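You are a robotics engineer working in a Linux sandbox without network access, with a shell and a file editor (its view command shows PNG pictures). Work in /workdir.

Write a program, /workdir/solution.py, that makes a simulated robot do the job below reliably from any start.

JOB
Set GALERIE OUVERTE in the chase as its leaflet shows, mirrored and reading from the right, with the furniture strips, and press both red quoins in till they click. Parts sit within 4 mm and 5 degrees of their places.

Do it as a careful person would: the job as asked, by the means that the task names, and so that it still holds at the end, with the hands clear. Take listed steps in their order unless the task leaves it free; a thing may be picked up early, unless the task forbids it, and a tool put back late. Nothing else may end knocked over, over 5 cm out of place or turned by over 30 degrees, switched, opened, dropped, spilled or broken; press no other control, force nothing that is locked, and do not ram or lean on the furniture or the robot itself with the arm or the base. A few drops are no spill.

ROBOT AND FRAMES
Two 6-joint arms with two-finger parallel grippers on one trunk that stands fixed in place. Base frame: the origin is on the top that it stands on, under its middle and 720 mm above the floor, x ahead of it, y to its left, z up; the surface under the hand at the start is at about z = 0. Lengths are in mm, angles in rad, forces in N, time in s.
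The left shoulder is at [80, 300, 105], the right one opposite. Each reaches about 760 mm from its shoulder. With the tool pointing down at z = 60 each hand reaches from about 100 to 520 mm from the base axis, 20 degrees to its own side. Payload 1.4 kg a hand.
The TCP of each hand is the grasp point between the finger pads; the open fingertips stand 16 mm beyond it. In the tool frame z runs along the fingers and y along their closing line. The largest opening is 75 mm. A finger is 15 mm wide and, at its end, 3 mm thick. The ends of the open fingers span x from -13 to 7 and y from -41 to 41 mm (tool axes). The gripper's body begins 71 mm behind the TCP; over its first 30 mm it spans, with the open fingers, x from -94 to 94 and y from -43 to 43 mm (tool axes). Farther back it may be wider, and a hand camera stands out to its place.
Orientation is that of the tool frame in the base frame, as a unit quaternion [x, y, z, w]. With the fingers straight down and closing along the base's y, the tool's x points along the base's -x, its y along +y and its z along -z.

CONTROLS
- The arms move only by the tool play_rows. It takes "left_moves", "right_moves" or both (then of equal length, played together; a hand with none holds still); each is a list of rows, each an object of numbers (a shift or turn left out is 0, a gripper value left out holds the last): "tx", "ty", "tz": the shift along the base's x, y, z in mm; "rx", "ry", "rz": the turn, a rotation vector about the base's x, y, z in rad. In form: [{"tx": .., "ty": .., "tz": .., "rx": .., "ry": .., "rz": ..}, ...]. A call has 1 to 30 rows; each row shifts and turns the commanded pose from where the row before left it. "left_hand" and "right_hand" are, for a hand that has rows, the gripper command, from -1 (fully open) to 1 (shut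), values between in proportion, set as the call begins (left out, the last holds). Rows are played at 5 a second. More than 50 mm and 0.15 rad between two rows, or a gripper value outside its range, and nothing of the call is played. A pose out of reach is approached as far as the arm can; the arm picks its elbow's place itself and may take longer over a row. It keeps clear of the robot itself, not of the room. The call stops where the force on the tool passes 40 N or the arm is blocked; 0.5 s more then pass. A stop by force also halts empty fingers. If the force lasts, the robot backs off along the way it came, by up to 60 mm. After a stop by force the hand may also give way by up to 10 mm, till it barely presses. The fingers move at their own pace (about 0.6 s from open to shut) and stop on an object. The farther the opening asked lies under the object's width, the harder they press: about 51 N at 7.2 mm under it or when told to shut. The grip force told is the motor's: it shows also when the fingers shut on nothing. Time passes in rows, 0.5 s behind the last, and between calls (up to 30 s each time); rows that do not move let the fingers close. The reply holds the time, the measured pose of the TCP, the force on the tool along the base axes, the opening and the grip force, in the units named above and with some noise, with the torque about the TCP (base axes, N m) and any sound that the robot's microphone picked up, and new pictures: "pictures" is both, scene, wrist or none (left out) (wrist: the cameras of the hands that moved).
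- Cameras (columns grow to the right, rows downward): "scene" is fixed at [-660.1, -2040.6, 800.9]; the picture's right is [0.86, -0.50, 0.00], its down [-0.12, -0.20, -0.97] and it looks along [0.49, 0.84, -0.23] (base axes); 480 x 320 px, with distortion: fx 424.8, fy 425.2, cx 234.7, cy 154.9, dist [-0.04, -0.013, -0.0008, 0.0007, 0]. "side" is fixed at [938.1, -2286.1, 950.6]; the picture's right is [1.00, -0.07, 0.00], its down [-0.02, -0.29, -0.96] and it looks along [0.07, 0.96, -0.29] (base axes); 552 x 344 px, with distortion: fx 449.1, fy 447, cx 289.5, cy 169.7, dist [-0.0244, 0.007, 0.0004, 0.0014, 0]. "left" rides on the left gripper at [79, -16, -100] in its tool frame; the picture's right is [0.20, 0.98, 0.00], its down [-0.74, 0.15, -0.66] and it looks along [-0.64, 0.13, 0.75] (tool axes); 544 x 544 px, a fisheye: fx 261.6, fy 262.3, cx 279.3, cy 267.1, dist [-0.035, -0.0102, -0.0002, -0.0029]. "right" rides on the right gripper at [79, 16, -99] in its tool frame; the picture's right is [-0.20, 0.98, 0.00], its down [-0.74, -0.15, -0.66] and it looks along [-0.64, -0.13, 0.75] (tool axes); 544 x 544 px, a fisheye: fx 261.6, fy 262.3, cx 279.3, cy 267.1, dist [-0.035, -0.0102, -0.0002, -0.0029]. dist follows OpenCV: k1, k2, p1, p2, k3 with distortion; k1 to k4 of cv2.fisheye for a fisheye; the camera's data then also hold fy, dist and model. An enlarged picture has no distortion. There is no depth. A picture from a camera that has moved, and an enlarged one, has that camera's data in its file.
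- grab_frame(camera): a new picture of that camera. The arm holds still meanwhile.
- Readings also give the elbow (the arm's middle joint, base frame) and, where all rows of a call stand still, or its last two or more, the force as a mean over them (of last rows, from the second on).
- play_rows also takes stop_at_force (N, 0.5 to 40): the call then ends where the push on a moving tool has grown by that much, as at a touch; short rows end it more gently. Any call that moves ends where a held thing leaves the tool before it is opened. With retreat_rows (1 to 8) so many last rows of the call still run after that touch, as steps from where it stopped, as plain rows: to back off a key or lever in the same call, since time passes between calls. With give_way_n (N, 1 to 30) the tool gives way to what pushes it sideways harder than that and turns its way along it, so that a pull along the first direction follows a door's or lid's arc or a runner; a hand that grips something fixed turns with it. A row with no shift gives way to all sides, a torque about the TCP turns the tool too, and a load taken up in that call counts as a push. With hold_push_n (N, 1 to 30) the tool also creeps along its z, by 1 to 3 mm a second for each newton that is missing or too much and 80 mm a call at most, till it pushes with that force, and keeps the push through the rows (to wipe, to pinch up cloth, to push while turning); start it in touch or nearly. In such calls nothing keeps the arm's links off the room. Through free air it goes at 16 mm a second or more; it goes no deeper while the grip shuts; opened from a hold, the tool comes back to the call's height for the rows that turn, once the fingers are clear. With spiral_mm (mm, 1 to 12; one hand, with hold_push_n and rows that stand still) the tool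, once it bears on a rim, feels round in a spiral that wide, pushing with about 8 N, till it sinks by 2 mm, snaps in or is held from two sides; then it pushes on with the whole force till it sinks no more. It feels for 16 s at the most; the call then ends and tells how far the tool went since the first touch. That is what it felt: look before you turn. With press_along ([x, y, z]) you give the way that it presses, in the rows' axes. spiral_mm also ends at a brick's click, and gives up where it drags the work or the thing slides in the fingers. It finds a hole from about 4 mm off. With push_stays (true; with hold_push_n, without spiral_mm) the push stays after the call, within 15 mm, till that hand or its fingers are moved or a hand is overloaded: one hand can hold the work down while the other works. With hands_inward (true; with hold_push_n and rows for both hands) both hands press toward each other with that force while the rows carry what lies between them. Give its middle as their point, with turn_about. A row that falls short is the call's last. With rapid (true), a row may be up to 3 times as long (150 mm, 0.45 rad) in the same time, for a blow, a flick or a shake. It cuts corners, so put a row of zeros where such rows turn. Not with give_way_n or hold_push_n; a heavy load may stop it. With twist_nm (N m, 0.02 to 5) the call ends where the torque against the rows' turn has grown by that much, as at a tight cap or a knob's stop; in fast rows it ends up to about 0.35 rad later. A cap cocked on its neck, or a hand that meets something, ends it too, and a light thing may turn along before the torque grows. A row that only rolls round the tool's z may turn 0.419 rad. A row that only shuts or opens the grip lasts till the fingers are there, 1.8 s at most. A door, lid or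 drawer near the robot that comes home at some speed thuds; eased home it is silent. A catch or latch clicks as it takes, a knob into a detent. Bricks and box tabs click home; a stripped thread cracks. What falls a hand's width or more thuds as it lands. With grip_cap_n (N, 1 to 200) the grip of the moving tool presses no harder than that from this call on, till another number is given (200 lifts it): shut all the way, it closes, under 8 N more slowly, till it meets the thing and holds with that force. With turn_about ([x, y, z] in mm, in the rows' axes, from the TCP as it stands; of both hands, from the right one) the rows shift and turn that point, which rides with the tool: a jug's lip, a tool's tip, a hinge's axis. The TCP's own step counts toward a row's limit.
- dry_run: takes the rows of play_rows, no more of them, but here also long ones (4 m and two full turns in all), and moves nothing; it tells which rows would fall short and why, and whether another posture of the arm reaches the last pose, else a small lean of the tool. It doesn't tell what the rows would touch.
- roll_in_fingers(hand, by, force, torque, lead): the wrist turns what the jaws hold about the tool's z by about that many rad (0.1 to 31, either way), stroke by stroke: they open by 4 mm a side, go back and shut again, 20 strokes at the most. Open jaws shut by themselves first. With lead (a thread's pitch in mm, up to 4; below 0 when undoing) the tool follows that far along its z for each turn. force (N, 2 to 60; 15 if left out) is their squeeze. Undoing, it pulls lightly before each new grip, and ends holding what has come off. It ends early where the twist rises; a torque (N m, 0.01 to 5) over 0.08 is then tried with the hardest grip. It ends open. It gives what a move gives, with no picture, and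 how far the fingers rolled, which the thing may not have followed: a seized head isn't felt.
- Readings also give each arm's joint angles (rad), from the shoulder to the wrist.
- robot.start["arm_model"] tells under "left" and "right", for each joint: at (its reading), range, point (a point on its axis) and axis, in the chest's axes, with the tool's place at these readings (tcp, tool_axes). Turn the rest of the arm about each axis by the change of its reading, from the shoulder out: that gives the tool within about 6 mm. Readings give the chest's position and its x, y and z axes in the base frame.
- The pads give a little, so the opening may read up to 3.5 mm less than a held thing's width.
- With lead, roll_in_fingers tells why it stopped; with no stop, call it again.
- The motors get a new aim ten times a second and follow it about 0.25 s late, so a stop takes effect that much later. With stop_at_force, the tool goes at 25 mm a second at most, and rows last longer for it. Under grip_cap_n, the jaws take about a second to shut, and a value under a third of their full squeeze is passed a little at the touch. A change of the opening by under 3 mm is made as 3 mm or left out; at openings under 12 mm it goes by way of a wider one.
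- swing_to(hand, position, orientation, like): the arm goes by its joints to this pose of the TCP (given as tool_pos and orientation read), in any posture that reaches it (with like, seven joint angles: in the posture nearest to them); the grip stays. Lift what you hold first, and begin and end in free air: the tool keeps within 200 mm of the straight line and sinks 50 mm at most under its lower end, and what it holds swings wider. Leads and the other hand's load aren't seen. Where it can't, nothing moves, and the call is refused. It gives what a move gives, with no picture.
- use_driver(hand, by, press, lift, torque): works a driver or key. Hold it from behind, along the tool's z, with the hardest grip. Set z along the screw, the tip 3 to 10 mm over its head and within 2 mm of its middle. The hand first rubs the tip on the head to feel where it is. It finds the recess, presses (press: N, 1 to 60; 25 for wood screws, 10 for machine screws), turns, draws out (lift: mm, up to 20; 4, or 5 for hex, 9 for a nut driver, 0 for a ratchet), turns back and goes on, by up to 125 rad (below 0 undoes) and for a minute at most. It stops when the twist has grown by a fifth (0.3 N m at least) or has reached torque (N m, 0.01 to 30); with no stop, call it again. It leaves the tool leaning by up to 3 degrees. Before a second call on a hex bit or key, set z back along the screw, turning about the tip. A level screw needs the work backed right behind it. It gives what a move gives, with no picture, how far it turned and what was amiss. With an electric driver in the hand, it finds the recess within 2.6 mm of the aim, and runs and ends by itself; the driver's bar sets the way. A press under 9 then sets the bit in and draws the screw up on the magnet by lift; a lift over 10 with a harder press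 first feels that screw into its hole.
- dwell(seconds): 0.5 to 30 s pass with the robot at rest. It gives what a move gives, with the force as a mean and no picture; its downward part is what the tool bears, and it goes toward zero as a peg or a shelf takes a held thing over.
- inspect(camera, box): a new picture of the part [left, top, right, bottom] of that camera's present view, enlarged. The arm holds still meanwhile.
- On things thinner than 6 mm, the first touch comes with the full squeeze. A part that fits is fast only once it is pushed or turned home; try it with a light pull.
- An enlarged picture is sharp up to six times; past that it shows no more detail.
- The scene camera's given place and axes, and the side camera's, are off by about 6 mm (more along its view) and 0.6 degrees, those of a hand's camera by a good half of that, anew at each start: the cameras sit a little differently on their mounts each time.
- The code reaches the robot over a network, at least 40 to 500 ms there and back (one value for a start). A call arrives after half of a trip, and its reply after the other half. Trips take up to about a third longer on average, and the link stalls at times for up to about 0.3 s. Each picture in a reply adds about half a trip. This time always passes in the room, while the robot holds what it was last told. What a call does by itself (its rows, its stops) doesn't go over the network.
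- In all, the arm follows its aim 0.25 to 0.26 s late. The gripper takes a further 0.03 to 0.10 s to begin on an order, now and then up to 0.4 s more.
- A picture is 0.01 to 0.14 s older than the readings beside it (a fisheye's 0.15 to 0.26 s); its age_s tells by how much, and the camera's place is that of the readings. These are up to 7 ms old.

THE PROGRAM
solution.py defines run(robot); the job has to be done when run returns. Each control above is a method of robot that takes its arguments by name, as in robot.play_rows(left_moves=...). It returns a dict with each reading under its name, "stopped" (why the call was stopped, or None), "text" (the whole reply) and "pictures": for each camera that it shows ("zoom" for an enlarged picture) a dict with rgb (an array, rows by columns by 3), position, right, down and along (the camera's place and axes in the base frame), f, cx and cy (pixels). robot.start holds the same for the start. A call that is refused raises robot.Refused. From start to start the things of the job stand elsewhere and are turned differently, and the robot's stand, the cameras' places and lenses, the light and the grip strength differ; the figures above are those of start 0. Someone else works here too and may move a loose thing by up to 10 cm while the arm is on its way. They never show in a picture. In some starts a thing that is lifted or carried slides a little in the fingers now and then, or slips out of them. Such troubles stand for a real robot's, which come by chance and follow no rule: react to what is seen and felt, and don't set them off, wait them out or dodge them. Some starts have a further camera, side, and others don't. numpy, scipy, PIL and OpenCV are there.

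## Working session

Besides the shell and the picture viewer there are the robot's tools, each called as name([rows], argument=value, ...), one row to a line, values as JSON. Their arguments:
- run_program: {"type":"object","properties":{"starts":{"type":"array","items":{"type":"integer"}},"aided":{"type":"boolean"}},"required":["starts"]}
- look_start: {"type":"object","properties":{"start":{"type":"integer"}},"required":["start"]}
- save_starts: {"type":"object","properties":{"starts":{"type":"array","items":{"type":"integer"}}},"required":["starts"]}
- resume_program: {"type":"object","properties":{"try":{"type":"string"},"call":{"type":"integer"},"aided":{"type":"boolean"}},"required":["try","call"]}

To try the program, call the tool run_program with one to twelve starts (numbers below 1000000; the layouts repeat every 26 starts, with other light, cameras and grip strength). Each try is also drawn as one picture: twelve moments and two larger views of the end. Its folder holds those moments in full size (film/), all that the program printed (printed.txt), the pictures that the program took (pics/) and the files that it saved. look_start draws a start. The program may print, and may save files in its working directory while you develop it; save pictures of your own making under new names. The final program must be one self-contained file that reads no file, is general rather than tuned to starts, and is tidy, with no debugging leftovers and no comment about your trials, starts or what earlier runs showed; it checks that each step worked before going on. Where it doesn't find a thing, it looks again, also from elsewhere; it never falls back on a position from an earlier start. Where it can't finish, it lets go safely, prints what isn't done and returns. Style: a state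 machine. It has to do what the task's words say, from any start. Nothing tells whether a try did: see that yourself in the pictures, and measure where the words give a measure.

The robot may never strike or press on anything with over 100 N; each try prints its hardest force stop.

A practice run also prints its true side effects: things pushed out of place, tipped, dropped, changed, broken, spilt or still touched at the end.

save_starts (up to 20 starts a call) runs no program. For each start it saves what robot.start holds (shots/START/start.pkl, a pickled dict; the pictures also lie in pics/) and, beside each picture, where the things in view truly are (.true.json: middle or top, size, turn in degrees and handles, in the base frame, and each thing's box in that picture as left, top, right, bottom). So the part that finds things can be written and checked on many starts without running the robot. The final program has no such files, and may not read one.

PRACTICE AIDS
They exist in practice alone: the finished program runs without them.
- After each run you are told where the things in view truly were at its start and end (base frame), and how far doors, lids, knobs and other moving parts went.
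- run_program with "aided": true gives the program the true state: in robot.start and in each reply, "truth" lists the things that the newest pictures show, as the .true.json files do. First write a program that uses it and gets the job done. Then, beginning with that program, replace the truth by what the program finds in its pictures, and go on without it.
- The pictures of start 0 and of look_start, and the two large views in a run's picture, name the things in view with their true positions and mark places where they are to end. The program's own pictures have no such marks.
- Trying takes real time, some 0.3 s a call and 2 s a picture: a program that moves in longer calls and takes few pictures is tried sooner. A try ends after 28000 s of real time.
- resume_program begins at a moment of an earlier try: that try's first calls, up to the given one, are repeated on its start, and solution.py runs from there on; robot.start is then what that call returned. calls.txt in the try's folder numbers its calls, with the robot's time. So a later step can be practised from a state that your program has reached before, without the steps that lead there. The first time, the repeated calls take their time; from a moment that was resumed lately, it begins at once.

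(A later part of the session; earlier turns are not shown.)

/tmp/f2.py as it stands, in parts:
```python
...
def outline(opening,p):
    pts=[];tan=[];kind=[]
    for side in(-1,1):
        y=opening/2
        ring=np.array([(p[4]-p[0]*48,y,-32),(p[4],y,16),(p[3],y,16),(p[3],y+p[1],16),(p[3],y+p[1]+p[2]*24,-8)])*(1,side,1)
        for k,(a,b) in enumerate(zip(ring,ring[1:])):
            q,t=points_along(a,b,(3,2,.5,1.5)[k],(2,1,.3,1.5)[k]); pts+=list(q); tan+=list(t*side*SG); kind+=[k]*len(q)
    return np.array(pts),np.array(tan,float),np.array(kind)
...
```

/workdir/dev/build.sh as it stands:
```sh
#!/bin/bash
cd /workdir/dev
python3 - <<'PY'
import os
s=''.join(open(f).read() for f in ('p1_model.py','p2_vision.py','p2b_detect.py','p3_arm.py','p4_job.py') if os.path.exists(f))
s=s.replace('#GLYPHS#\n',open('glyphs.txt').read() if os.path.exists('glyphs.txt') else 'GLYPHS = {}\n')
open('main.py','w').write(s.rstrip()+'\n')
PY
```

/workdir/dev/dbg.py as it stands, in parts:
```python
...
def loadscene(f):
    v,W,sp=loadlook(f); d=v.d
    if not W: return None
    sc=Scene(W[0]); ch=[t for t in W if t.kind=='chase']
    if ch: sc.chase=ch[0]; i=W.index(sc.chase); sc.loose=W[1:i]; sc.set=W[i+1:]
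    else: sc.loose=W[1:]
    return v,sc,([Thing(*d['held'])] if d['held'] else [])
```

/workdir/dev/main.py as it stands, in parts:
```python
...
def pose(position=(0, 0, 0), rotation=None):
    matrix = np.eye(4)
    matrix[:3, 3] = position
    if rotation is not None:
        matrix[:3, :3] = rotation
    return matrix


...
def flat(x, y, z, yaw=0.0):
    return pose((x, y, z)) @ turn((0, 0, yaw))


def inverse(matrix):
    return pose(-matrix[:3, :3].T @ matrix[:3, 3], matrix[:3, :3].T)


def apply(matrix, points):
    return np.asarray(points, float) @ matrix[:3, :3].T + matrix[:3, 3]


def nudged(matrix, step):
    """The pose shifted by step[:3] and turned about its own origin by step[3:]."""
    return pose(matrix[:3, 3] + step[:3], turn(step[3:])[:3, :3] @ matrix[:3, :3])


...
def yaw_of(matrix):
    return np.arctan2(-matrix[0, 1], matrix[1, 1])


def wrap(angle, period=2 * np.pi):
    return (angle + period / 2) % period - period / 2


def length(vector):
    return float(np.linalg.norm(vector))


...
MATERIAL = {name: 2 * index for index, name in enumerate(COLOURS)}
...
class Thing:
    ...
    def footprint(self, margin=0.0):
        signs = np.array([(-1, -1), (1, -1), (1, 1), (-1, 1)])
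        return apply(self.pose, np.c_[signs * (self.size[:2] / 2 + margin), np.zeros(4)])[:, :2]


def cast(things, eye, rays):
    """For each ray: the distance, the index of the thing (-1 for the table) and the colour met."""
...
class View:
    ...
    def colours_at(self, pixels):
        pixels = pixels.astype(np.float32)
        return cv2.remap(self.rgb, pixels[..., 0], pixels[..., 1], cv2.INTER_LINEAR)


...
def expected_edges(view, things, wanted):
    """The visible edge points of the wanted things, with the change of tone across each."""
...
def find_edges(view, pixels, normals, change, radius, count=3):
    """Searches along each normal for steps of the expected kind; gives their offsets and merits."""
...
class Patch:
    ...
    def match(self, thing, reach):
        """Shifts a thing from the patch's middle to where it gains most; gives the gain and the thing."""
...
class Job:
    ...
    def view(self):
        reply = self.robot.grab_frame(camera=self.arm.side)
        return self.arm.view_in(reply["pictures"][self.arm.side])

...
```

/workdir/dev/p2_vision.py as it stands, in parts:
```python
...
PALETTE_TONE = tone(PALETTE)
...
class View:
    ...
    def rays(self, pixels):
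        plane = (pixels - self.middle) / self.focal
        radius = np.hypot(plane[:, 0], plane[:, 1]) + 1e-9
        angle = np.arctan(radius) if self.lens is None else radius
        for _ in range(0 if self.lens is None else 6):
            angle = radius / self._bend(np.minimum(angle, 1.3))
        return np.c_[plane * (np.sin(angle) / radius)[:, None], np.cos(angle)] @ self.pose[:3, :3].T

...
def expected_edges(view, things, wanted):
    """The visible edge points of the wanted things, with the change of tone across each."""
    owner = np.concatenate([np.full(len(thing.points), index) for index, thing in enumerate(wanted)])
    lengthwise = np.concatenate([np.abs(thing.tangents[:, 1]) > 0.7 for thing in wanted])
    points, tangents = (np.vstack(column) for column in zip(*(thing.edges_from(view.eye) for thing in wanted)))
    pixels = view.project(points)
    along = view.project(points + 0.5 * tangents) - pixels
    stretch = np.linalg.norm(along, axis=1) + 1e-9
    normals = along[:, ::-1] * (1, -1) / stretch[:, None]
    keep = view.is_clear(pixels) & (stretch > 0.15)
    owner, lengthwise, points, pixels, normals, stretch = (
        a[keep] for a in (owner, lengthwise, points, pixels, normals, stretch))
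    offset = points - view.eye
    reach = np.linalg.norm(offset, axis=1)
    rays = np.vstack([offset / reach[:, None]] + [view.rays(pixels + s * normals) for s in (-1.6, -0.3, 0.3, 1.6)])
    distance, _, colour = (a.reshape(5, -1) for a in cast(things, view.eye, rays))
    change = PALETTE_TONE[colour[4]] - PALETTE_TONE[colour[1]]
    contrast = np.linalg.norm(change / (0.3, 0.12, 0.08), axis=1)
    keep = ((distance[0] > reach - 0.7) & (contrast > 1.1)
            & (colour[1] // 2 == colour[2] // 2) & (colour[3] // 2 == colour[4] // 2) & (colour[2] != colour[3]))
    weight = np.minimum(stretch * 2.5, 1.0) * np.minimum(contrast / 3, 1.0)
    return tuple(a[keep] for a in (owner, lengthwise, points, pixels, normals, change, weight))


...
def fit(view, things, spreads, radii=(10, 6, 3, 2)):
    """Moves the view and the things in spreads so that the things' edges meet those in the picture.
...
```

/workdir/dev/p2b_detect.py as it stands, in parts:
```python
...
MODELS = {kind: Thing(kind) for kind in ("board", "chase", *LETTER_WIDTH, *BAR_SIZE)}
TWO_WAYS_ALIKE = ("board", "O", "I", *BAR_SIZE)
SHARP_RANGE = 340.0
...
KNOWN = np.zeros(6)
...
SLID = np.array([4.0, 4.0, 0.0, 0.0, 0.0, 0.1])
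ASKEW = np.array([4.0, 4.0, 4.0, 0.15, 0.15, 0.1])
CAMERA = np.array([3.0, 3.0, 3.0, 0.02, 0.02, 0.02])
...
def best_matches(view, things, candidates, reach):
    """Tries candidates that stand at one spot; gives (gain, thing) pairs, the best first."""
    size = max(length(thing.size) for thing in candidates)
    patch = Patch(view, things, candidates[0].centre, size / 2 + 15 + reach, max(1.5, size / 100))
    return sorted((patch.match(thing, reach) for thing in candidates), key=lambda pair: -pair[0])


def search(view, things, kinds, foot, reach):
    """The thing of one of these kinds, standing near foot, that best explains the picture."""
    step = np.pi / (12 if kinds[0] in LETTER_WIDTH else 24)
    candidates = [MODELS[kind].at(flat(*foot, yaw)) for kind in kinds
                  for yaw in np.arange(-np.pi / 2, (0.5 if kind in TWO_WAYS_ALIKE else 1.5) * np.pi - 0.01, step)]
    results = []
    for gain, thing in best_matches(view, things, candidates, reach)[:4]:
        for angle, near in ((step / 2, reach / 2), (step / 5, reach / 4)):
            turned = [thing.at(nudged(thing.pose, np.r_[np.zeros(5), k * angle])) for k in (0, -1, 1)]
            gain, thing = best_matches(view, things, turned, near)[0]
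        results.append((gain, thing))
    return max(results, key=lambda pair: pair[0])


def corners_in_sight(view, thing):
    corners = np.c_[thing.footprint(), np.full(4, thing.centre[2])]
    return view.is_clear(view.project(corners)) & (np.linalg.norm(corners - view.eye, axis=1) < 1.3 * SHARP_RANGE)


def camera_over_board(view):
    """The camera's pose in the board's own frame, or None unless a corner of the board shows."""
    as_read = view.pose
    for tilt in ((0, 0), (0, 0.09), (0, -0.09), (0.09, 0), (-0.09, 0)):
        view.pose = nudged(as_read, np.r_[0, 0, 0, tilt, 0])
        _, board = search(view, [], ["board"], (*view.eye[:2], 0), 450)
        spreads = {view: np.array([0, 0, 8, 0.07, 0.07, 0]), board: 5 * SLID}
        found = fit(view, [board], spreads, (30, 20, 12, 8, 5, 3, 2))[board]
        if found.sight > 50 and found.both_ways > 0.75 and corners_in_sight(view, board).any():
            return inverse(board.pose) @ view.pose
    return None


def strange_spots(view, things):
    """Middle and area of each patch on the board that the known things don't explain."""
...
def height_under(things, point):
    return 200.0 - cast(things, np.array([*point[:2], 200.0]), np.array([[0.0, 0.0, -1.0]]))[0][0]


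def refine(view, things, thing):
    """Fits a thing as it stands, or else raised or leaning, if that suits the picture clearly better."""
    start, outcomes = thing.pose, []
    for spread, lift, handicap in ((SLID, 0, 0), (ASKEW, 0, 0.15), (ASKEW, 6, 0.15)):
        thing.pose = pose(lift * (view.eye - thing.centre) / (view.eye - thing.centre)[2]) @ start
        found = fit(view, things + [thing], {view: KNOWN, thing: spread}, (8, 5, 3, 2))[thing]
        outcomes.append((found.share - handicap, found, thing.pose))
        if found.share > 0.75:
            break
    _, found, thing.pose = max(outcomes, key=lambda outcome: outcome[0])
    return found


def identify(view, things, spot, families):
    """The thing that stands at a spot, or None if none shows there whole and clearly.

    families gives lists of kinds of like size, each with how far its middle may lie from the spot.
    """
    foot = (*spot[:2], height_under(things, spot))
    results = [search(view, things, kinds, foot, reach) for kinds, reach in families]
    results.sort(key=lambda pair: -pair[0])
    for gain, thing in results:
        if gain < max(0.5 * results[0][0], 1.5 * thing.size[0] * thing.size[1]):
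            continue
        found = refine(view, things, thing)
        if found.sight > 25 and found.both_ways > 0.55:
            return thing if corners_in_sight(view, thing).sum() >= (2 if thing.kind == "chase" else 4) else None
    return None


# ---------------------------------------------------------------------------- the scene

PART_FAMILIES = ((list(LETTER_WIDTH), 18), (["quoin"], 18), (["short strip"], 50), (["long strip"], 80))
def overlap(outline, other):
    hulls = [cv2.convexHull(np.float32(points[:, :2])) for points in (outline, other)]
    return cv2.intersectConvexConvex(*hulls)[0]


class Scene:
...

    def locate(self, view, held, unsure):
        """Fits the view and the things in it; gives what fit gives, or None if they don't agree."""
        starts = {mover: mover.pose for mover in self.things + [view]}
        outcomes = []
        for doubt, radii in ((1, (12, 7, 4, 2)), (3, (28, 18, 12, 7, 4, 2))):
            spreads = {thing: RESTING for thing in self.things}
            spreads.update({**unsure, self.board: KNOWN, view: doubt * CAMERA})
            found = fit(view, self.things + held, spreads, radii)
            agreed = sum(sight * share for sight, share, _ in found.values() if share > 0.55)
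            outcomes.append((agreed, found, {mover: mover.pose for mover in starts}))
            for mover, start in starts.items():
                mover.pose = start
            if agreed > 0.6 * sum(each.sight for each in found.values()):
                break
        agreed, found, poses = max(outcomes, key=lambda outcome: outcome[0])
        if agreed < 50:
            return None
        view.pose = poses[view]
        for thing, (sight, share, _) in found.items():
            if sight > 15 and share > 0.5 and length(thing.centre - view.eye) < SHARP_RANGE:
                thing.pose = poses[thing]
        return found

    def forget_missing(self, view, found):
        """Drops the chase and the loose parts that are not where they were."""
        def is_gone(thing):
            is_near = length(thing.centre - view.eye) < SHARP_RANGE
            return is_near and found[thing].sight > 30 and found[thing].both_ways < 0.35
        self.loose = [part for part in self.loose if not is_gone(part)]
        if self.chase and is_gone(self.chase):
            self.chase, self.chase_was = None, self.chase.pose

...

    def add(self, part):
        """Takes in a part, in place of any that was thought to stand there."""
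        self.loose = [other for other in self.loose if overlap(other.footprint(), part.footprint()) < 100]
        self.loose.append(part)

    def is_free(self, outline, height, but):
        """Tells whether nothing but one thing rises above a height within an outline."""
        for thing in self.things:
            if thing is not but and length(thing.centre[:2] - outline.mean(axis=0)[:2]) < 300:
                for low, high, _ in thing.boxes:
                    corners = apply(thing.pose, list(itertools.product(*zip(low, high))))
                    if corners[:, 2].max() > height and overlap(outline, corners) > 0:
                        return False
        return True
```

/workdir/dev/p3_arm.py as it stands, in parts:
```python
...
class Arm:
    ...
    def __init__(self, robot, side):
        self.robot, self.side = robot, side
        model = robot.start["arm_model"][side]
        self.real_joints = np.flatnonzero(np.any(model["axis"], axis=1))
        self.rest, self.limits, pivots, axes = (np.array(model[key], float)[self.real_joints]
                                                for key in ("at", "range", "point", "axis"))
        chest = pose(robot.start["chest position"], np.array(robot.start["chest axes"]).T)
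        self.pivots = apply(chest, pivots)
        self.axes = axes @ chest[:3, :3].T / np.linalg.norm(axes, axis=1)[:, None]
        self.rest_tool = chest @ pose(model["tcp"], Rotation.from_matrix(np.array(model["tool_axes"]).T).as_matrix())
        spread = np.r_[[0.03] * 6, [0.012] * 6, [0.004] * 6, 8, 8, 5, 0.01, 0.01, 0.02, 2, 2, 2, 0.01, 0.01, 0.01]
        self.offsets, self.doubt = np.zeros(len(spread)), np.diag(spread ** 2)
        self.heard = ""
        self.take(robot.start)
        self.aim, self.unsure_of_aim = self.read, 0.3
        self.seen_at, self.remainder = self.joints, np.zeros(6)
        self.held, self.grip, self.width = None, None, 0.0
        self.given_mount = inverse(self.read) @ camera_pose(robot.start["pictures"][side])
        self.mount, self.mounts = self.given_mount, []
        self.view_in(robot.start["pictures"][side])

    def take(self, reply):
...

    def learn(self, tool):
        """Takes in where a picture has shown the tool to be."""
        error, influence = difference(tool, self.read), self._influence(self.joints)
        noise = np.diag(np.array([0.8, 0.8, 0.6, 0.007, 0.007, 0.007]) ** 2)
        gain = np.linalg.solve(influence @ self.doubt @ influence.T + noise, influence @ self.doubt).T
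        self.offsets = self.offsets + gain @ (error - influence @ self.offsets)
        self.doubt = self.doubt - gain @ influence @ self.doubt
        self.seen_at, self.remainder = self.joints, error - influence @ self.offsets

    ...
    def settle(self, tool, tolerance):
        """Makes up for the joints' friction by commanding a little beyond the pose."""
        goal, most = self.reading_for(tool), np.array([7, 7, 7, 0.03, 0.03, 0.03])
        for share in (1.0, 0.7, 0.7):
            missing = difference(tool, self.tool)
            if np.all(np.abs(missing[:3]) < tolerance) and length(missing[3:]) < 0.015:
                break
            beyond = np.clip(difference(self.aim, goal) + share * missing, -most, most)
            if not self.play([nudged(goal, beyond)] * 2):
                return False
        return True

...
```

```bash
cd /workdir/dev; python3 - <<'E'
s=open('p2b_detect.py').read()
def sub(a,b,new):
    global s
    i=s.index(a); j=s.index(b,i); s=s[:i]+new+s[j:]

s=s.replace('ASKEW = np.array([4.0, 4.0, 4.0, 0.15, 0.15, 0.1])','LEANING = np.array([4.0, 4.0, 0.5, 0.15, 0.15, 0.1])')
sub("def search(view","def corners_in_sight",'''def search(view, things, kinds, foot, reach):
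    """The few things of these kinds, standing near foot, that best explain the picture, with their gains."""
    step = np.pi / (12 if kinds[0] in LETTER_WIDTH else 24)
    candidates = [MODELS[kind].at(flat(*foot, yaw)) for kind in kinds
                  for yaw in np.arange(-np.pi / 2, (0.5 if kind in TWO_WAYS_ALIKE else 1.5) * np.pi - 0.01, step)]
    matches, results = best_matches(view, things, candidates, reach), []
    for gain, thing in matches:
        if len(results) == 4 or (results and gain < 0.7 * matches[0][0]):
            break
        if not any(is_alike(thing, other) for _, other in results):
            for angle, near in ((step / 2, reach / 2), (step / 5, reach / 4)):
                turned = [thing.at(nudged(thing.pose, np.r_[np.zeros(5), k * angle])) for k in (0, -1, 1)]
                gain, thing = best_matches(view, things, turned, max(near, 3))[0]
            results.append((gain, thing))
    return results


def is_alike(thing, other):
    """Tells whether two things are of one kind and face about the same way."""
    period = np.pi if thing.kind in TWO_WAYS_ALIKE else 2 * np.pi
    return thing.kind == other.kind and abs(wrap(yaw_of(thing.pose) - yaw_of(other.pose), period)) < 0.5


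''')
s=s.replace('''        _, board = search(view, [], ["board"], (*view.eye[:2], 0), 450)
''','''        _, board = search(view, [], ["board"], (*view.eye[:2], 0), 450)[0]
''')
sub("def refine(view","# ---------------------------------------------------------------------------- the scene",'''def refine(view, things, thing):
    """Fits a thing as it stands, or else leaning on something, if that suits the picture clearly better."""
    start, outcomes = thing.pose, []
    for spread, lift, handicap in ((SLID, 0, 0), (LEANING, 1.5, 0.1), (LEANING, 7, 0.2)):
        thing.pose = pose(lift * (view.eye - thing.centre) / (view.eye - thing.centre)[2]) @ start
        found = fit(view, things + [thing], {view: KNOWN, thing: spread}, (8, 5, 3, 2))[thing]
        outcomes.append((found.share - handicap, found, thing.pose))
        if found.share > 0.75:
            break
    _, found, thing.pose = max(outcomes, key=lambda outcome: outcome[0])
    return found


def identify(view, things, foot, families, least_gain=1.5):
    """The thing that stands near foot, by its colours and its edges, or None if none shows clearly.

    families gives lists of kinds of like size, each with how far its middle may lie from foot.
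    """
    results = [result for kinds, reach in families for result in search(view, things, kinds, foot, reach)]
    best_gain, rated = max(gain for gain, _ in results), [(0.0, None)]
    for gain, thing in results:
        if gain > max(0.5 * best_gain, least_gain * thing.size[0] * thing.size[1]):
            found = refine(view, things, thing)
            if found.sight > 25 and found.both_ways > 0.55:
                rated.append((gain * found.share, thing))
    return max(rated, key=lambda pair: pair[0])[1]


''')
sub("    def locate(self","    def locate(self",'''    def without(self, thing):
        return [other for other in self.things if other is not thing]

''')
sub("    def forget_missing","    def add(self",'''    def may_be_there(self, view, held, part):
        """Tells whether the colours at a part's place look more like the part than like its absence."""
        return best_matches(view, self.without(part) + held, [part], 3)[0][0] > 0.5 * part.size[0] * part.size[1]

    def forget_missing(self, view, held, found):
        """Drops the chase and the loose parts that are not where they were."""
        def is_amiss(thing, sight, share):
            is_near = length(thing.centre - view.eye) < SHARP_RANGE
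            return is_near and found[thing].sight > sight and found[thing].both_ways < share
        self.loose = [part for part in self.loose
                      if not is_amiss(part, 30, 0.35) or self.may_be_there(view, held, part)]
        if self.chase and is_amiss(self.chase, 100, 0.25):
            self.chase, self.chase_was = None, self.chase.pose

    def discover(self, view, held):
        """Adds the things that show whole in the view and are not yet known."""
        for spot, area in strange_spots(view, self.things + held):
            if any(length((spot - part.centre)[:2]) < 12 for part in self.loose + self.set):
                continue
            foot = (*spot[:2], height_under(self.things, spot))
            if area < 7000:
                part = identify(view, self.things + held, foot, PART_FAMILIES)
                if part and corners_in_sight(view, part).all():
                    self.add(part)
            elif not self.chase:
                chase = identify(view, self.things + held, foot, [(["chase"], 120)])
                if chase and corners_in_sight(view, chase).sum() >= 2:
                    self.chase = chase
                    for part in self.set:
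                        part.pose = chase.pose @ inverse(self.chase_was) @ part.pose

''')
sub("    def is_free(self","        return True\n",'''    def is_free(self, outline, but=None):
        """Tells whether nothing but one thing stands on the board within an outline."""
        return not any(overlap(outline, thing.footprint()) > 0 for thing in self.without(but)[1:])

    def is_clear(self, points, but):
        """Tells whether no point lies in or under a thing other than one."""
        for thing in self.without(but)[1:]:
            local = apply(inverse(thing.pose), points)
            for low, high, _ in thing.boxes:
                if np.any(np.all(local < high, axis=1) & np.all(local[:, :2] > low[:2], axis=1)):
                    return False
''')
open('p2b_detect.py','w').write(s)

s=open('p3_arm.py').read()
s=s.replace('''        spread = np.r_[[0.03] * 6, [0.012] * 6, [0.004] * 6, 8, 8, 5, 0.01, 0.01, 0.02, 2, 2, 2, 0.01, 0.01, 0.01]
        self.offsets, self.doubt = np.zeros(len(spread)), np.diag(spread ** 2)
        self.heard = ""
        self.take(robot.start)
        self.aim, self.unsure_of_aim = self.read, 0.3
        self.seen_at, self.remainder = self.joints, np.zeros(6)
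''','''        self.heard = ""
        self.take(robot.start)
        self.unlearn()
        self.aim, self.unsure_of_aim = self.read, 0.3
''')
s=s.replace('''    def learn(self, tool):
''','''    def unlearn(self):
        spread = np.r_[[0.03] * 6, [0.012] * 6, [0.004] * 6, 8, 8, 5, 0.01, 0.01, 0.02, 2, 2, 2, 0.01, 0.01, 0.01]
        self.offsets, self.doubt = np.zeros(len(spread)), np.diag(spread ** 2)
        self.seen_at, self.remainder = self.joints, np.zeros(6)

    def learn(self, tool):
''')
s=s.replace("for share in (1.0, 0.7, 0.7):","for share in (1.0, 0.7, 0.7, 0.7, 0.7):")
open('p3_arm.py','w').write(s)
E
grep -n "def is_clear" -A10 p2b_detect.py
```

```text
221:    def is_clear(self, points, but):
222-        """Tells whether no point lies in or under a thing other than one."""
223-        for thing in self.without(but)[1:]:
224-            local = apply(inverse(thing.pose), points)
225-            for low, high, _ in thing.boxes:
226-                if np.any(np.all(local < high, axis=1) & np.all(local[:, :2] > low[:2], axis=1)):
227-                    return False
228-        return True
229-
230-
```

```bash
cd /workdir; cat runs/018_start{21,4,5}/printed.txt runs/017_*/printed.txt | python3 -c "
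import sys,re,collections,numpy as np
st=None; D=collections.defaultdict(list)
for l in sys.stdin:
    if l.startswith('== '): st=l.split()[1]
    m=re.match(r'\s+(held|unsure) ([A-Za-z ]+) \[([^\]]*)\]',l)
    if m:
        k=m[2] if len(m[2])>1 else 'letter'; v=[float(x) for x in m[3].split()]
        if len(v)==3: D[st,m[1],k].append(v)
for k,v in sorted(D.items()):
    v=np.array(v); print(k,len(v),'sight min %.0f'%v[:,0].min(),'share',np.sort(v[:,1])[:4],'med %.2f'%np.median(v[:,1]),'both',np.sort(v[:,2])[:4])
"
```

```text
('CHECK', 'unsure', 'letter') 114 sight min 42 share [0.65 0.71 0.71 0.73] med 0.89 both [0.3  0.35 0.36 0.36]
('CHECK', 'unsure', 'long strip') 16 sight min 55 share [0.33 0.37 0.37 0.37] med 0.66 both [0.33 0.35 0.35 0.35]
('CHECK', 'unsure', 'quoin') 4 sight min 91 share [0.88 0.98 1.   1.  ] med 0.99 both [0.58 0.91 1.   1.  ]
('CHECK', 'unsure', 'short strip') 10 sight min 74 share [0.69 0.83 0.9  0.91] med 0.94 both [0.63 0.68 0.77 0.78]
('FINISH', 'held', 'long strip') 2 sight min 114 share [0.78 1.  ] med 0.89 both [0.77 1.  ]
('PICK', 'unsure', 'letter') 80 sight min 68 share [0.55 0.62 0.64 0.66] med 0.92 both [0.48 0.58 0.59 0.6 ]
('PICK', 'unsure', 'long strip') 15 sight min 203 share [0.4  0.51 0.54 0.61] med 0.81 both [0.36 0.49 0.5  0.57]
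('PICK', 'unsure', 'quoin') 4 sight min 121 share [1. 1. 1. 1.] med 1.00 both [1. 1. 1. 1.]
('PICK', 'unsure', 'short strip') 10 sight min 148 share [0.65 0.75 0.78 0.81] med 0.90 both [0.6  0.71 0.73 0.77]
('PUT_ASIDE', 'held', 'letter') 22 sight min 49 share [0.46 0.57 0.57 0.58] med 0.77 both [0.39 0.42 0.54 0.56]
('PUT_ASIDE', 'held', 'long strip') 5 sight min 113 share [0.79 0.99 1.   1.  ] med 1.00 both [0.78 0.99 1.   1.  ]
('PUT_ASIDE', 'held', 'short strip') 5 sight min 80 share [0.75 0.79 0.79 0.94] med 0.79 both [0.7  0.75 0.75 0.92]
('SET', 'held', 'letter') 56 sight min 49 share [0.64 0.68 0.71 0.73] med 0.84 both [0.42 0.46 0.57 0.58]
('SET', 'held', 'long strip') 32 sight min 85 share [0.36 0.37 0.37 0.38] med 0.58 both [0.27 0.27 0.33 0.33]
('SET', 'held', 'quoin') 4 sight min 71 share [0.7  0.74 0.75 0.75] med 0.74 both [0.55 0.64 0.66 0.68]
('SET', 'held', 'short strip') 5 sight min 94 share [0.76 0.87 0.88 0.88] med 0.88 both [0.7  0.72 0.87 0.87]
```

```bash
cd /workdir; grep -B1 -E "(held|unsure) .*\[ *[0-9.]+ +0\.[345]" runs/018_start{21,4,5}/printed.txt | cut -c1-170 | head -50; cd dev; python3 - <<'E'
import cv2,numpy as np
I=[cv2.imread('../runs/%s.jpg'%f) for f in('018_start5/v034','018_start5/v231','018_start21/v113','018_start5/v319')]
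I=[cv2.resize(i,(800,800),interpolation=cv2.INTER_AREA) for i in I]
cv2.imwrite('/tmp/m.png',np.vstack([np.hstack(I[:2]),np.hstack(I[2:])]))
E
```

```text
runs/018_start21/printed.txt-  look c291 n 1309 0.77 innov [-0.2  0.2  0.   0.   0.2  0. ] 0.2s low: ['long strip 274 0.54']
runs/018_start21/printed.txt:     unsure long strip [274.63   0.54   0.5 ] [-0.1 -0.2 -0.  -0.  -0.  -0. ]
--
runs/018_start21/printed.txt-  look c337 n 579 0.84 innov [ 0.9  2.3 -0.3  0.   0.1  0.3] 0.1s low: ['long strip 103 0.54']
runs/018_start21/printed.txt:     unsure U [89.24  0.85  0.8 ] [ 0.8  0.5 -0.  -0.   0.  -0.6]
--
runs/018_start21/printed.txt-  look c593 n 1463 0.81 innov [ 0.2 -0.  -0.1  0.1 -0.2  0.1] 2.8s low: ['R 56 0.42', 'long strip 178 0.41']
runs/018_start21/printed.txt:     unsure long strip [178.07   0.41   0.4 ] [0. 0. 0. 0. 0. 0.]
--
runs/018_start4/printed.txt-  look c60 n 1703 0.94 innov [ 0.3 -0.5 -0.1 -0.1 -0.  -0.2] 0.2s low: []
runs/018_start4/printed.txt:     unsure short strip [129.03   0.98   0.89] [ 0.1  0.3 -0.  -0.  -0.   0. ]
--
runs/018_start4/printed.txt-  look c89 n 657 0.92 innov [ 3.  -1.9 -0.9 -0.1 -0.3  0.1] 0.1s low: ['A 92 0.57']
runs/018_start4/printed.txt:     held A [92.32  0.57  0.56] [ 0.3  0.   0.6 -0.3  0.5  0.3]
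--
runs/018_start4/printed.txt-  look c189 n 681 0.95 innov [ 0.3  0.4 -0.1 -0.3  0.  -0.1] 0.2s low: []
runs/018_start4/printed.txt:     unsure I [78.11  0.91  0.89] [ 0.8  0.4 -0.  -0.  -0.  -0.3]
--
runs/018_start4/printed.txt-  look c233 n 1237 0.97 innov [ 1.5  0.1  1.   0.2 -0.2 -0.2] 0.3s low: []
runs/018_start4/printed.txt:     unsure E [94.06  0.87  0.82] [ 0.3  0.4 -0.  -0.   0.   0.5]
--
runs/018_start4/printed.txt-  look c287 n 733 0.91 innov [ 2.1 -0.2 -0.2  0.1  0.1 -0.1] 0.3s low: ['U 62 0.57']
runs/018_start4/printed.txt:     held U [62.86  0.57  0.56] [-0.1  0.3  0.2  0.2  1.4 -0.1]
--
runs/018_start4/printed.txt-  look c317 n 509 0.90 innov [-2.4 -3.5  0.8  0.6 -0.6  0.1] 0.1s low: []
runs/018_start4/printed.txt:     unsure V [100.85   0.94   0.94] [ 0.9  0.4 -0.  -0.   0.   0.1]
--
runs/018_start4/printed.txt-  look c360 n 732 0.82 innov [ 0.7 -0.5 -0.4  0.   0.1 -0.1] 2.4s low: ['R 36 0.50', 'long strip 69 0.46', 'E 66 0.46']
runs/018_start4/printed.txt:     held E [66.43  0.46  0.42] [0. 0. 0. 0. 0. 0.]
--
runs/018_start4/printed.txt-  look c468 n 726 0.85 innov [ 0.   0.5 -0.   0.1 -0.  -0.2] 0.2s low: ['long strip 43 0.40', 'E 65 0.58']
runs/018_start4/printed.txt:     held E [65.97  0.58  0.54] [-0.2  0.1 -0.8 -0.1  1.  -0.1]
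--
runs/018_start4/printed.txt-  look c533 n 1462 0.84 innov [-0.6  0.6 -0.3  0.1  0.  -0.1] 0.4s low: ['long strip 150 0.37']
runs/018_start4/printed.txt:     unsure long strip [150.53   0.37   0.35] [0. 0. 0. 0. 0. 0.]
--
runs/018_start5/printed.txt-  look c231 n 1272 0.78 innov [-0.2  0.4 -0.2  0.2  0.  -0.1] 0.3s low: ['long strip 285 0.40']
runs/018_start5/printed.txt:     unsure long strip [285.8    0.4    0.36] [0. 0. 0. 0. 0. 0.]
--
runs/018_start5/printed.txt-  look c401 n 373 0.88 innov [-0.5 -4.   0.1  0.   0.1 -0.1] 0.1s low: ['R 90 0.55']
runs/018_start5/printed.txt:     unsure R [90.29  0.55  0.48] [ 0.1  0.2 -0.   0.  -0.  -0.4]
--
runs/018_start5/printed.txt-  look c436 n 1683 0.93 innov [-0.  -0.2  0.2 -0.1 -0.1 -0. ] 0.4s low: []
runs/018_start5/printed.txt:     unsure R [82.42  0.89  0.87] [ 0.4  0.3 -0.   0.   0.  -0.2]
--
runs/018_start5/printed.txt-  look c503 n 1512 0.95 innov [ 0.7 -0.8 -0.4 -0.1  0.  -0.2] 0.4s low: []
runs/018_start5/printed.txt:     unsure E [97.97  0.91  0.9 ] [ 0.1  0.4 -0.  -0.   0.  -0.1]
--
runs/018_start5/printed.txt-  look c506 n 623 0.64 innov [ 4.7  2.   0.   0.2 -0.2 -0.1] 0.4s low: ['long strip 292 0.51', 'E 59 0.39']
runs/018_start5/printed.txt:     unsure long strip [292.74   0.51   0.49] [-1.2  0.5  0.  -0.  -0.  -0.1]
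```

View /tmp/m.png

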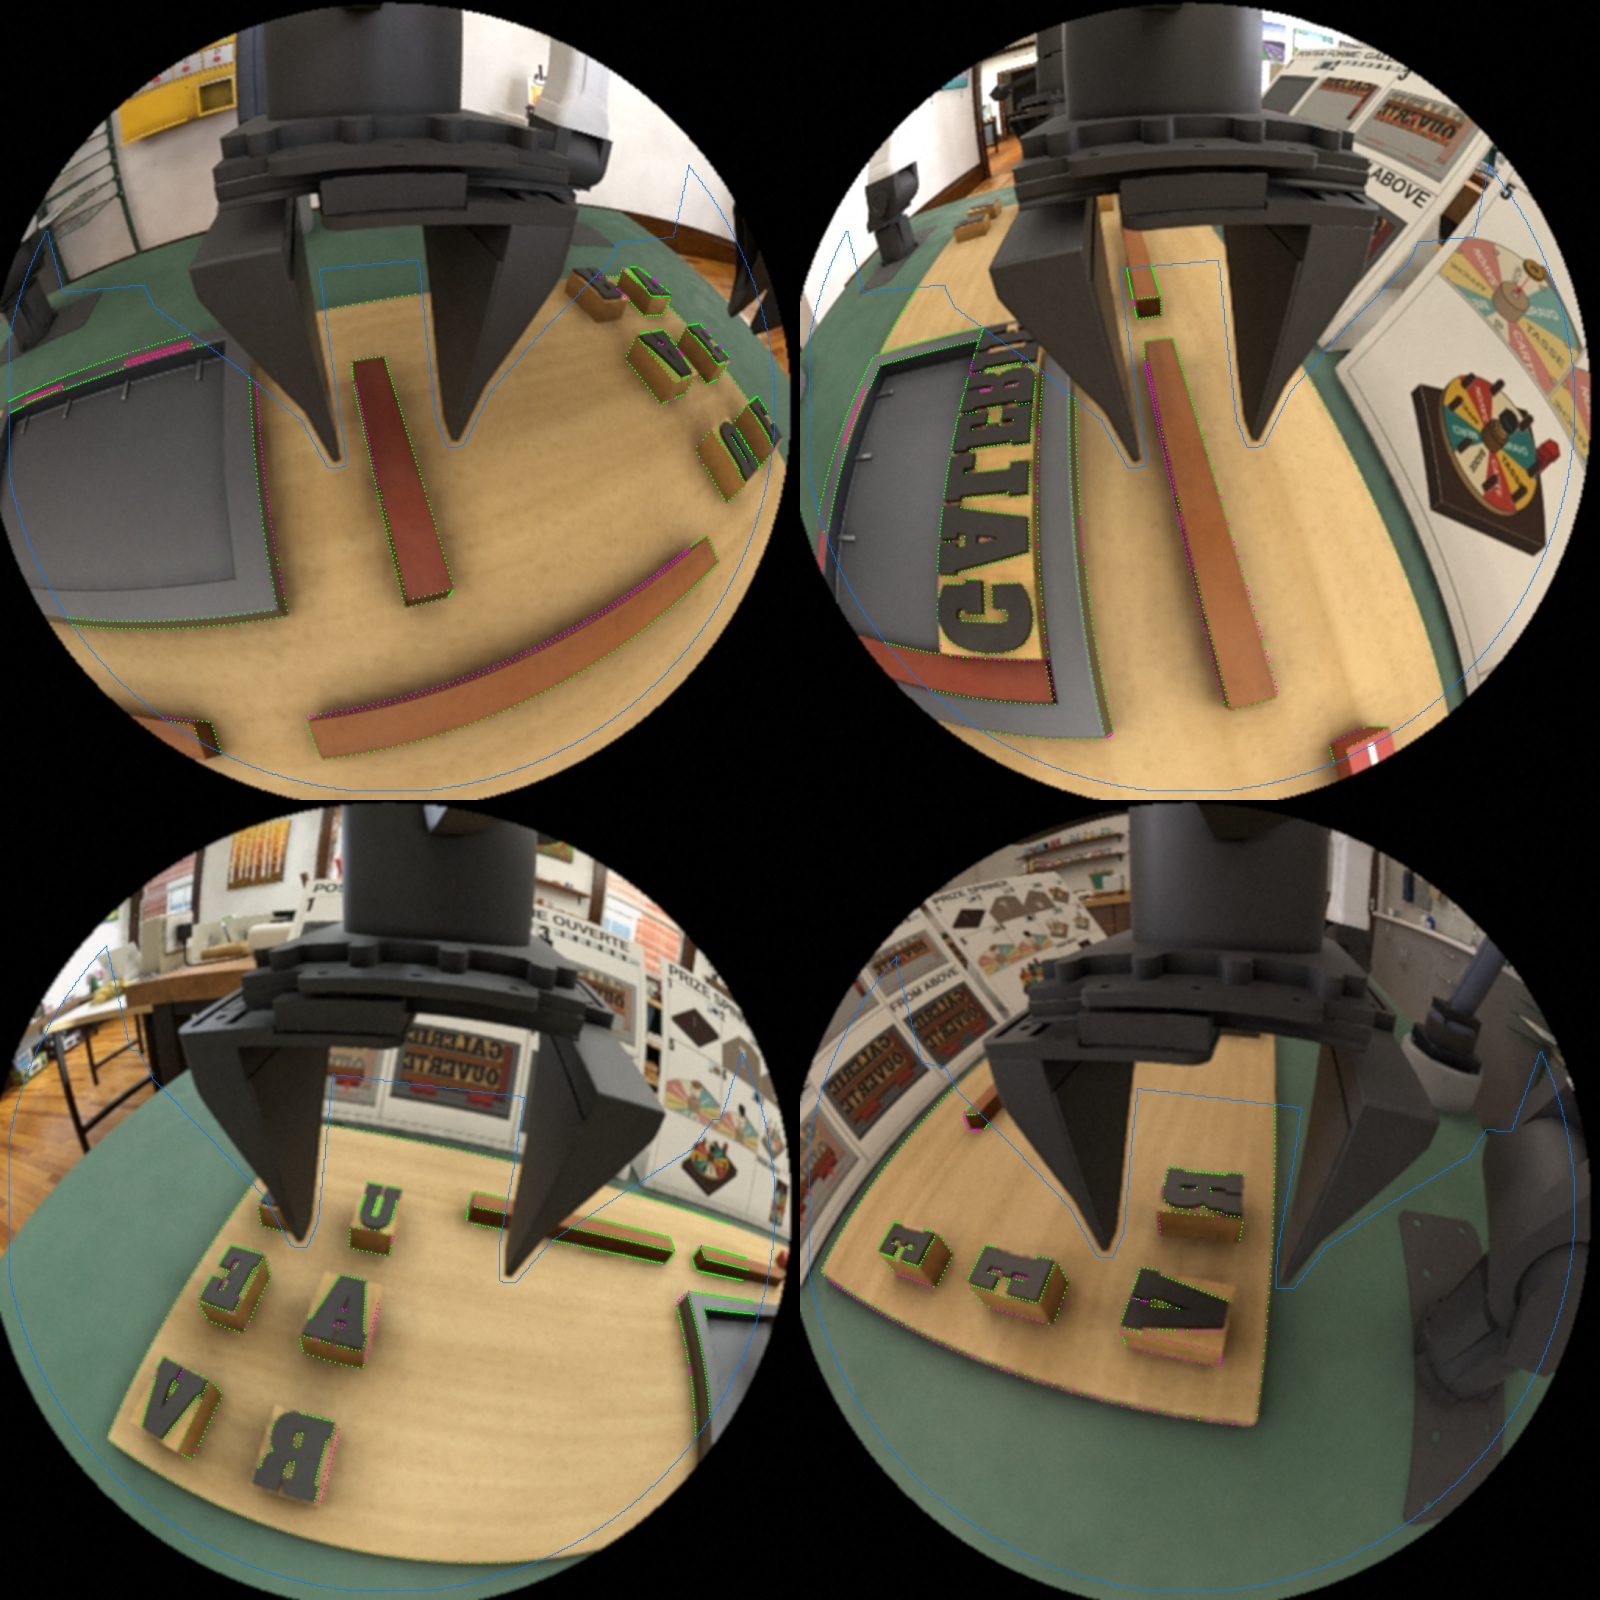

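```bash
cd /workdir/dev; ./build.sh; cat > t_c.py <<'E'
from dbg import *
I=[]
for f,xy in(('018_start5/l231',None),('018_start5/l034',None),('018_start21/l291',None),('018_start5/l506',None)):
    v,sc,held=loadscene('../runs/%s.pkl'%f)
    t=min([t for t in sc.loose if t.kind=='long strip'],key=lambda t:length(t.centre-v.eye))
    q=sc.locate(v,held,{t:SLID}); print(f,np.array(q[t]),'eye in strip',apply(inverse(t.pose),v.eye).round())
    o,_,P,px,n,ch,w=expected_edges(v,sc.things,[t]); L=apply(inverse(t.pose),P); pl,me=find_edges(v,px,n,ch,4)
    for key in sorted(set((round(a),round(c)) for a,b,c in L if abs(abs(a)-8.5)<.1 and (abs(c)<.1 or abs(c-16)<.1))):
        k=np.flatnonzero((np.abs(L[:,0]-key[0])<.6)&(np.abs(L[:,2]-key[1])<.1)&(np.abs(L[:,1])<30))
        if len(k)==0: continue
        offs=np.arange(-7,7.1,1); prof=v.colours_at(px[k][:,None]+offs[None,:,None]*n[k][:,None]).mean(0)
        print('  edge',key,len(k),'exp',ch[k].mean(0),'gap',np.median(pl[k,0]).round(2),'merit',np.median(me[k,0]).round(2)); print('    ',prof[:,0].round().astype(int),prof[:,1].round().astype(int))
E
python3 t_c.py
```

```text
018_start5/l231 [285.8    0.4    0.36] eye in strip [-21. -78. 152.]
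  edge (-9, 0) 29 exp [-1.5   0.58 -0.05] gap -3.66 merit 0.0
     [114 110 106 103 100  97  93  88  86  96 117 134 140 141 141] [90 86 83 81 78 76 71 64 58 60 73 84 87 87 87]
  edge (-9, 16) 29 exp [ 1.1  -0.28 -0.03] gap 422.79 merit 0.0
     [103 100  97  94  90  85  85  99 121 136 140 139 139 139 140] [81 78 76 73 68 61 56 62 76 85 87 86 85 86 86]
  edge (-8, 0) 29 exp [-1.5   0.58 -0.05] gap -3.66 merit 0.0
     [114 110 106 103 100  97  93  88  86  96 117 134 140 141 141] [90 86 83 81 78 76 71 64 58 60 73 84 87 87 87]
  edge (-8, 16) 29 exp [ 1.1  -0.28 -0.03] gap 422.79 merit 0.0
     [103 100  97  94  90  85  85  99 121 136 140 139 139 139 140] [81 78 76 73 68 61 56 62 76 85 87 86 85 86 86]
  edge (8, 16) 29 exp [-0.4   0.31 -0.08] gap 0.66 merit 0.96
     [180 179 177 176 175 174 172 165 153 144 144 146 146 146 147] [148 146 145 144 143 142 138 127 108  93  90  90  90  90  90]
  edge (9, 16) 29 exp [-0.4   0.31 -0.08] gap 0.66 merit 0.96
     [180 179 177 176 175 174 172 165 153 144 144 146 146 146 147] [148 146 145 144 143 142 138 127 108  93  90  90  90  90  90]
018_start5/l034 [290.12   0.43   0.38] eye in strip [-21. -62. 149.]
  edge (-9, 0) 29 exp [-1.5   0.58 -0.05] gap -3.47 merit 0.0
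     [138 131 125 118 110 104  99 100 107 115 133 160 173 175 175] [111 105 100  94  88  81  76  75  77  76  84 103 112 112 112]
  edge (-9, 16) 29 exp [ 1.1  -0.28 -0.03] gap -4.64 merit 0.0
     [126 118 111 104 100 102 109 117 137 164 174 175 174 174 174] [100  94  88  82  77  76  77  76  87 106 112 111 111 111 111]
  edge (-8, 0) 29 exp [-1.5   0.58 -0.05] gap -3.47 merit 0.0
     [138 131 125 118 110 104  99 100 107 115 133 160 173 175 175] [111 105 100  94  88  81  76  75  77  76  84 103 112 112 112]
  edge (-8, 16) 29 exp [ 1.1  -0.28 -0.03] gap -4.64 merit 0.0
     [126 118 111 104 100 102 109 117 137 164 174 175 174 174 174] [100  94  88  82  77  76  77  76  87 106 112 111 111 111 111]
  edge (8, 16) 29 exp [-0.4   0.31 -0.08] gap -0.07 merit 0.79
     [206 203 200 197 194 190 188 181 176 178 182 183 183 183 183] [170 167 164 162 159 154 147 132 117 114 116 116 116 117 117]
  edge (9, 16) 29 exp [-0.4   0.31 -0.08] gap -0.07 merit 0.79
     [206 203 200 197 194 190 188 181 176 178 182 183 183 183 183] [170 167 164 162 159 154 147 132 117 114 116 116 116 117 117]
018_start21/l291 [274.63   0.54   0.5 ] eye in strip [-20. -81. 158.]
  edge (-9, 0) 29 exp [-1.5   0.58 -0.05] gap -3.51 merit 0.0
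     [116 111 107 104 102  99  95  90  84  89 110 130 140 142 142] [93 89 85 83 81 78 75 68 59 58 70 83 89 90 89]
  edge (-9, 16) 29 exp [ 1.1  -0.28 -0.03] gap 1922212.5 merit 0.0
     [103 100  97  95  92  87  83  88 107 126 135 137 137 137 138] [82 79 77 75 72 66 58 57 67 80 86 86 86 86 86]
  edge (-8, 0) 29 exp [-1.5   0.58 -0.05] gap -3.51 merit 0.0
     [116 111 107 104 102  99  95  90  84  89 110 130 140 142 142] [93 89 85 83 81 78 75 68 59 58 70 83 89 90 89]
  edge (-8, 16) 29 exp [ 1.1  -0.28 -0.03] gap 1922212.5 merit 0.0
     [103 100  97  95  92  87  83  88 107 126 135 137 137 137 138] [82 79 77 75 72 66 58 57 67 80 86 86 86 86 86]
  edge (8, 16) 29 exp [-0.4   0.31 -0.08] gap -0.0 merit 0.92
     [182 180 179 177 176 174 169 157 145 142 144 146 146 146 146] [150 148 146 145 144 141 133 116  99  91  91  91  92  91  92]
018_start5/l506 [292.74   0.51   0.49] eye in strip [ -9.  79. 159.]
  edge (-8, 0) 29 exp [-0.4   0.31 -0.08] gap -1.38 merit 0.41
     [101  97  93  90  87  85  85  88  96 105 110 111 111 111 112] [79 76 73 70 68 65 61 59 61 65 67 67 66 66 67]
  edge (-8, 16) 29 exp [-0.4   0.31 -0.08] gap -1.15 merit 0.41
     [ 97  94  91  88  86  84  84  89  97 106 110 111 111 112 113] [76 73 71 69 67 64 61 59 62 66 67 67 67 67 68]
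  edge (8, 16) 29 exp [-0.4   0.31 -0.08] gap -0.04 merit 0.83
     [144 141 139 138 136 134 131 127 123 123 125 126 126 126 125] [115 113 111 110 108 106 101  91  81  76  76  76  76  76  76]
```

```bash
cd /workdir/dev; cat > t_st.py <<'E'
"""replay looks: shares of the target things by state"""
from dbg import *
import glob,re,collections
from multiprocessing import Pool
cv2.setNumThreads(1)
def jobs_of(run):
    st=None; xy=None; out=[]
    for l in open('../runs/%s/printed.txt'%run):
        if l.startswith('== '): st=l.split()[1]
        m=re.match(r'\s+route \w+ [A-Za-z ]+ \[\s*(\S+)\s+(\S+?)\s*\]',l)
        if m: xy=np.array([float(m[1]),float(m[2])])
        m=re.match(r'\s+look c(\d+)',l)
        if m and st in('PICK','SET','PUT_ASIDE','CHECK'): out.append((run,int(m[1]),st,xy))
    return out
def one(a):
    run,c,st,xy=a
    v,sc,held=loadscene('../runs/%s/l%03d.pkl'%(run,c))
    part=held[0] if held else sc.set[-1] if st=='CHECK' else min(sc.loose,key=lambda t:length(t.pose[:2,3]-xy))
    q=sc.locate(v,held,{} if held else {part:SLID})
    if q is None: return None
    if held:
        old=v.d['pose']; part.pose=v.pose@inverse(old)@part.pose; axes=np.abs((v.pose@inverse(v.d['mount']))[:3,:3])
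        q=fit(v,sc.things+held,{v:KNOWN,part:np.r_[axes@(4,.6,4),axes@(.012,.1,.012)]},(10,6,3,2))
    return ('held' if held else st,part.kind if not part.is_letter else 'letter'),'%s:%d'%(run[4:],c),q[part]
if __name__=='__main__':
    R=[r for r in Pool(2).map(one,[j for run in sys.argv[1:] for j in jobs_of(run)]) if r]
    D=collections.defaultdict(list)
    for k,tag,f in R: D[k].append((f.share,f.both_ways,f.sight,tag))
    for k,v in sorted(D.items()):
        a=np.array([x[:3] for x in v]); print(k,len(v),'sight min %.0f'%a[:,2].min(),'share',np.sort(a[:,0])[:4],'med %.2f'%np.median(a[:,0]),'both',np.sort(a[:,1])[:4],min(v)[3],min(v,key=lambda x:x[1])[3])
E
RUNS="018_start21 018_start4 018_start5 016_start0"
python3 t_st.py $RUNS
cp p2_vision.py /tmp/p2_old.py
python3 - <<'E'
s=open('p2_vision.py').read()
i=s.index("    rays = np.vstack([offset / reach[:, None]]"); j=s.index("    return tuple(a[keep] for a in (owner, lengthwise, points, pixels, normals, change, weight))")
s=s[:i]+'''    rays = [offset / reach[:, None]] + [view.rays(pixels + s * normals) for s in (-0.3, 0.3, -1.6, 1.6, -3.6, 3.6)]
    distance, _, colour = (a.reshape(7, -1) for a in cast(things, view.eye, np.vstack(rays)))
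    at, beside, beyond = colour[1:3], colour[3:5], colour[5:]
    change = PALETTE_TONE[beside[1]] - PALETTE_TONE[beside[0]]
    contrast = np.linalg.norm(change / (0.3, 0.12, 0.08), axis=1)
    keep = (distance[0] > reach - 0.7) & (contrast > 1.1) & (at[0] != at[1]) & np.all(at // 2 == beside // 2, axis=0)
    edge_on = np.any((at % 2 == 1) & (at // 2 != MATERIAL["ink"] // 2) & (at != beyond), axis=0)
    weight = np.minimum(stretch * 2.5, 1.0) * np.minimum(contrast / 3, 1.0) * np.where(edge_on, 0.25, 1.0)
'''+s[j:]
open('p2_vision.py','w').write(s)
E
./build.sh; echo; python3 t_st.py $RUNS
```

```text
('CHECK', 'letter') 113 sight min 42 share [0.71 0.74 0.77 0.79] med 0.90 both [0.35 0.47 0.47 0.5 ] start21:366 start5:106
('CHECK', 'long strip') 16 sight min 149 share [0.33 0.37 0.37 0.37] med 0.75 both [0.33 0.35 0.35 0.35] start5:547 start5:547
('CHECK', 'quoin') 6 sight min 87 share [0.88 0.92 0.94 0.98] med 0.96 both [0.58 0.65 0.72 0.91] start5:589 start5:589
('CHECK', 'short strip') 8 sight min 117 share [0.69 0.83 0.95 0.96] med 0.96 both [0.63 0.77 0.8  0.83] start4:54 start4:54
('PICK', 'letter') 83 sight min 68 share [0.55 0.62 0.64 0.66] med 0.91 both [0.48 0.58 0.59 0.6 ] start5:401 start5:401
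('PICK', 'long strip') 12 sight min 203 share [0.4  0.51 0.54 0.61] med 0.81 both [0.36 0.49 0.5  0.57] start5:231 start5:231
('PICK', 'quoin') 6 sight min 120 share [1. 1. 1. 1.] med 1.00 both [1. 1. 1. 1.] start0:584 start21:602
('PICK', 'short strip') 8 sight min 147 share [0.65 0.81 0.86 0.95] med 0.97 both [0.6  0.77 0.84 0.9 ] start4:26 start4:26
('held', 'letter') 81 sight min 53 share [0.46 0.57 0.57 0.58] med 0.83 both [0.39 0.42 0.42 0.46] start4:360 start21:240
('held', 'long strip') 12 sight min 113 share [0.62 0.63 0.67 0.69] med 0.80 both [0.49 0.6  0.61 0.67] start5:526 start21:585
('held', 'quoin') 6 sight min 71 share [0.7  0.73 0.74 0.75] med 0.75 both [0.55 0.64 0.66 0.68] start21:608 start21:626
('held', 'short strip') 8 sight min 80 share [0.76 0.79 0.88 0.94] med 0.94 both [0.72 0.75 0.87 0.87] start4:48 start4:48

('CHECK', 'letter') 113 sight min 42 share [0.7  0.76 0.79 0.81] med 0.90 both [0.35 0.47 0.47 0.5 ] start21:366 start5:106
('CHECK', 'long strip') 16 sight min 90 share [0.16 0.35 0.36 0.37] med 0.88 both [0.12 0.32 0.36 0.36] start4:533 start4:533
('CHECK', 'quoin') 6 sight min 87 share [0.88 0.93 0.94 0.98] med 0.96 both [0.58 0.68 0.72 0.91] start5:589 start5:589
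('CHECK', 'short strip') 8 sight min 81 share [0.77 0.85 0.94 0.96] med 0.96 both [0.72 0.83 0.87 0.91] start4:54 start4:54
('PICK', 'letter') 83 sight min 68 share [0.1  0.55 0.64 0.66] med 0.91 both [0.01 0.48 0.59 0.6 ] start5:319 start5:319
('PICK', 'long strip') 12 sight min 132 share [0.65 0.72 0.76 0.83] med 0.86 both [0.64 0.64 0.69 0.73] start5:506 start5:506
('PICK', 'quoin') 6 sight min 120 share [1. 1. 1. 1.] med 1.00 both [1. 1. 1. 1.] start0:584 start21:602
('PICK', 'short strip') 8 sight min 88 share [0.76 0.89 0.93 0.95] med 0.96 both [0.46 0.85 0.85 0.87] start4:26 start4:26
('held', 'letter') 81 sight min 53 share [0.48 0.57 0.57 0.6 ] med 0.83 both [0.39 0.42 0.43 0.46] start4:360 start21:240
('held', 'long strip') 12 sight min 56 share [0.73 0.74 0.75 0.77] med 0.84 both [0.48 0.7  0.73 0.76] start21:585 start21:585
('held', 'quoin') 6 sight min 71 share [0.7  0.73 0.74 0.75] med 0.75 both [0.55 0.66 0.68 0.69] start21:608 start21:626
('held', 'short strip') 8 sight min 56 share [0.88 0.88 0.92 0.93] med 0.94 both [0.84 0.84 0.85 0.85] start4:48 start5:40
```

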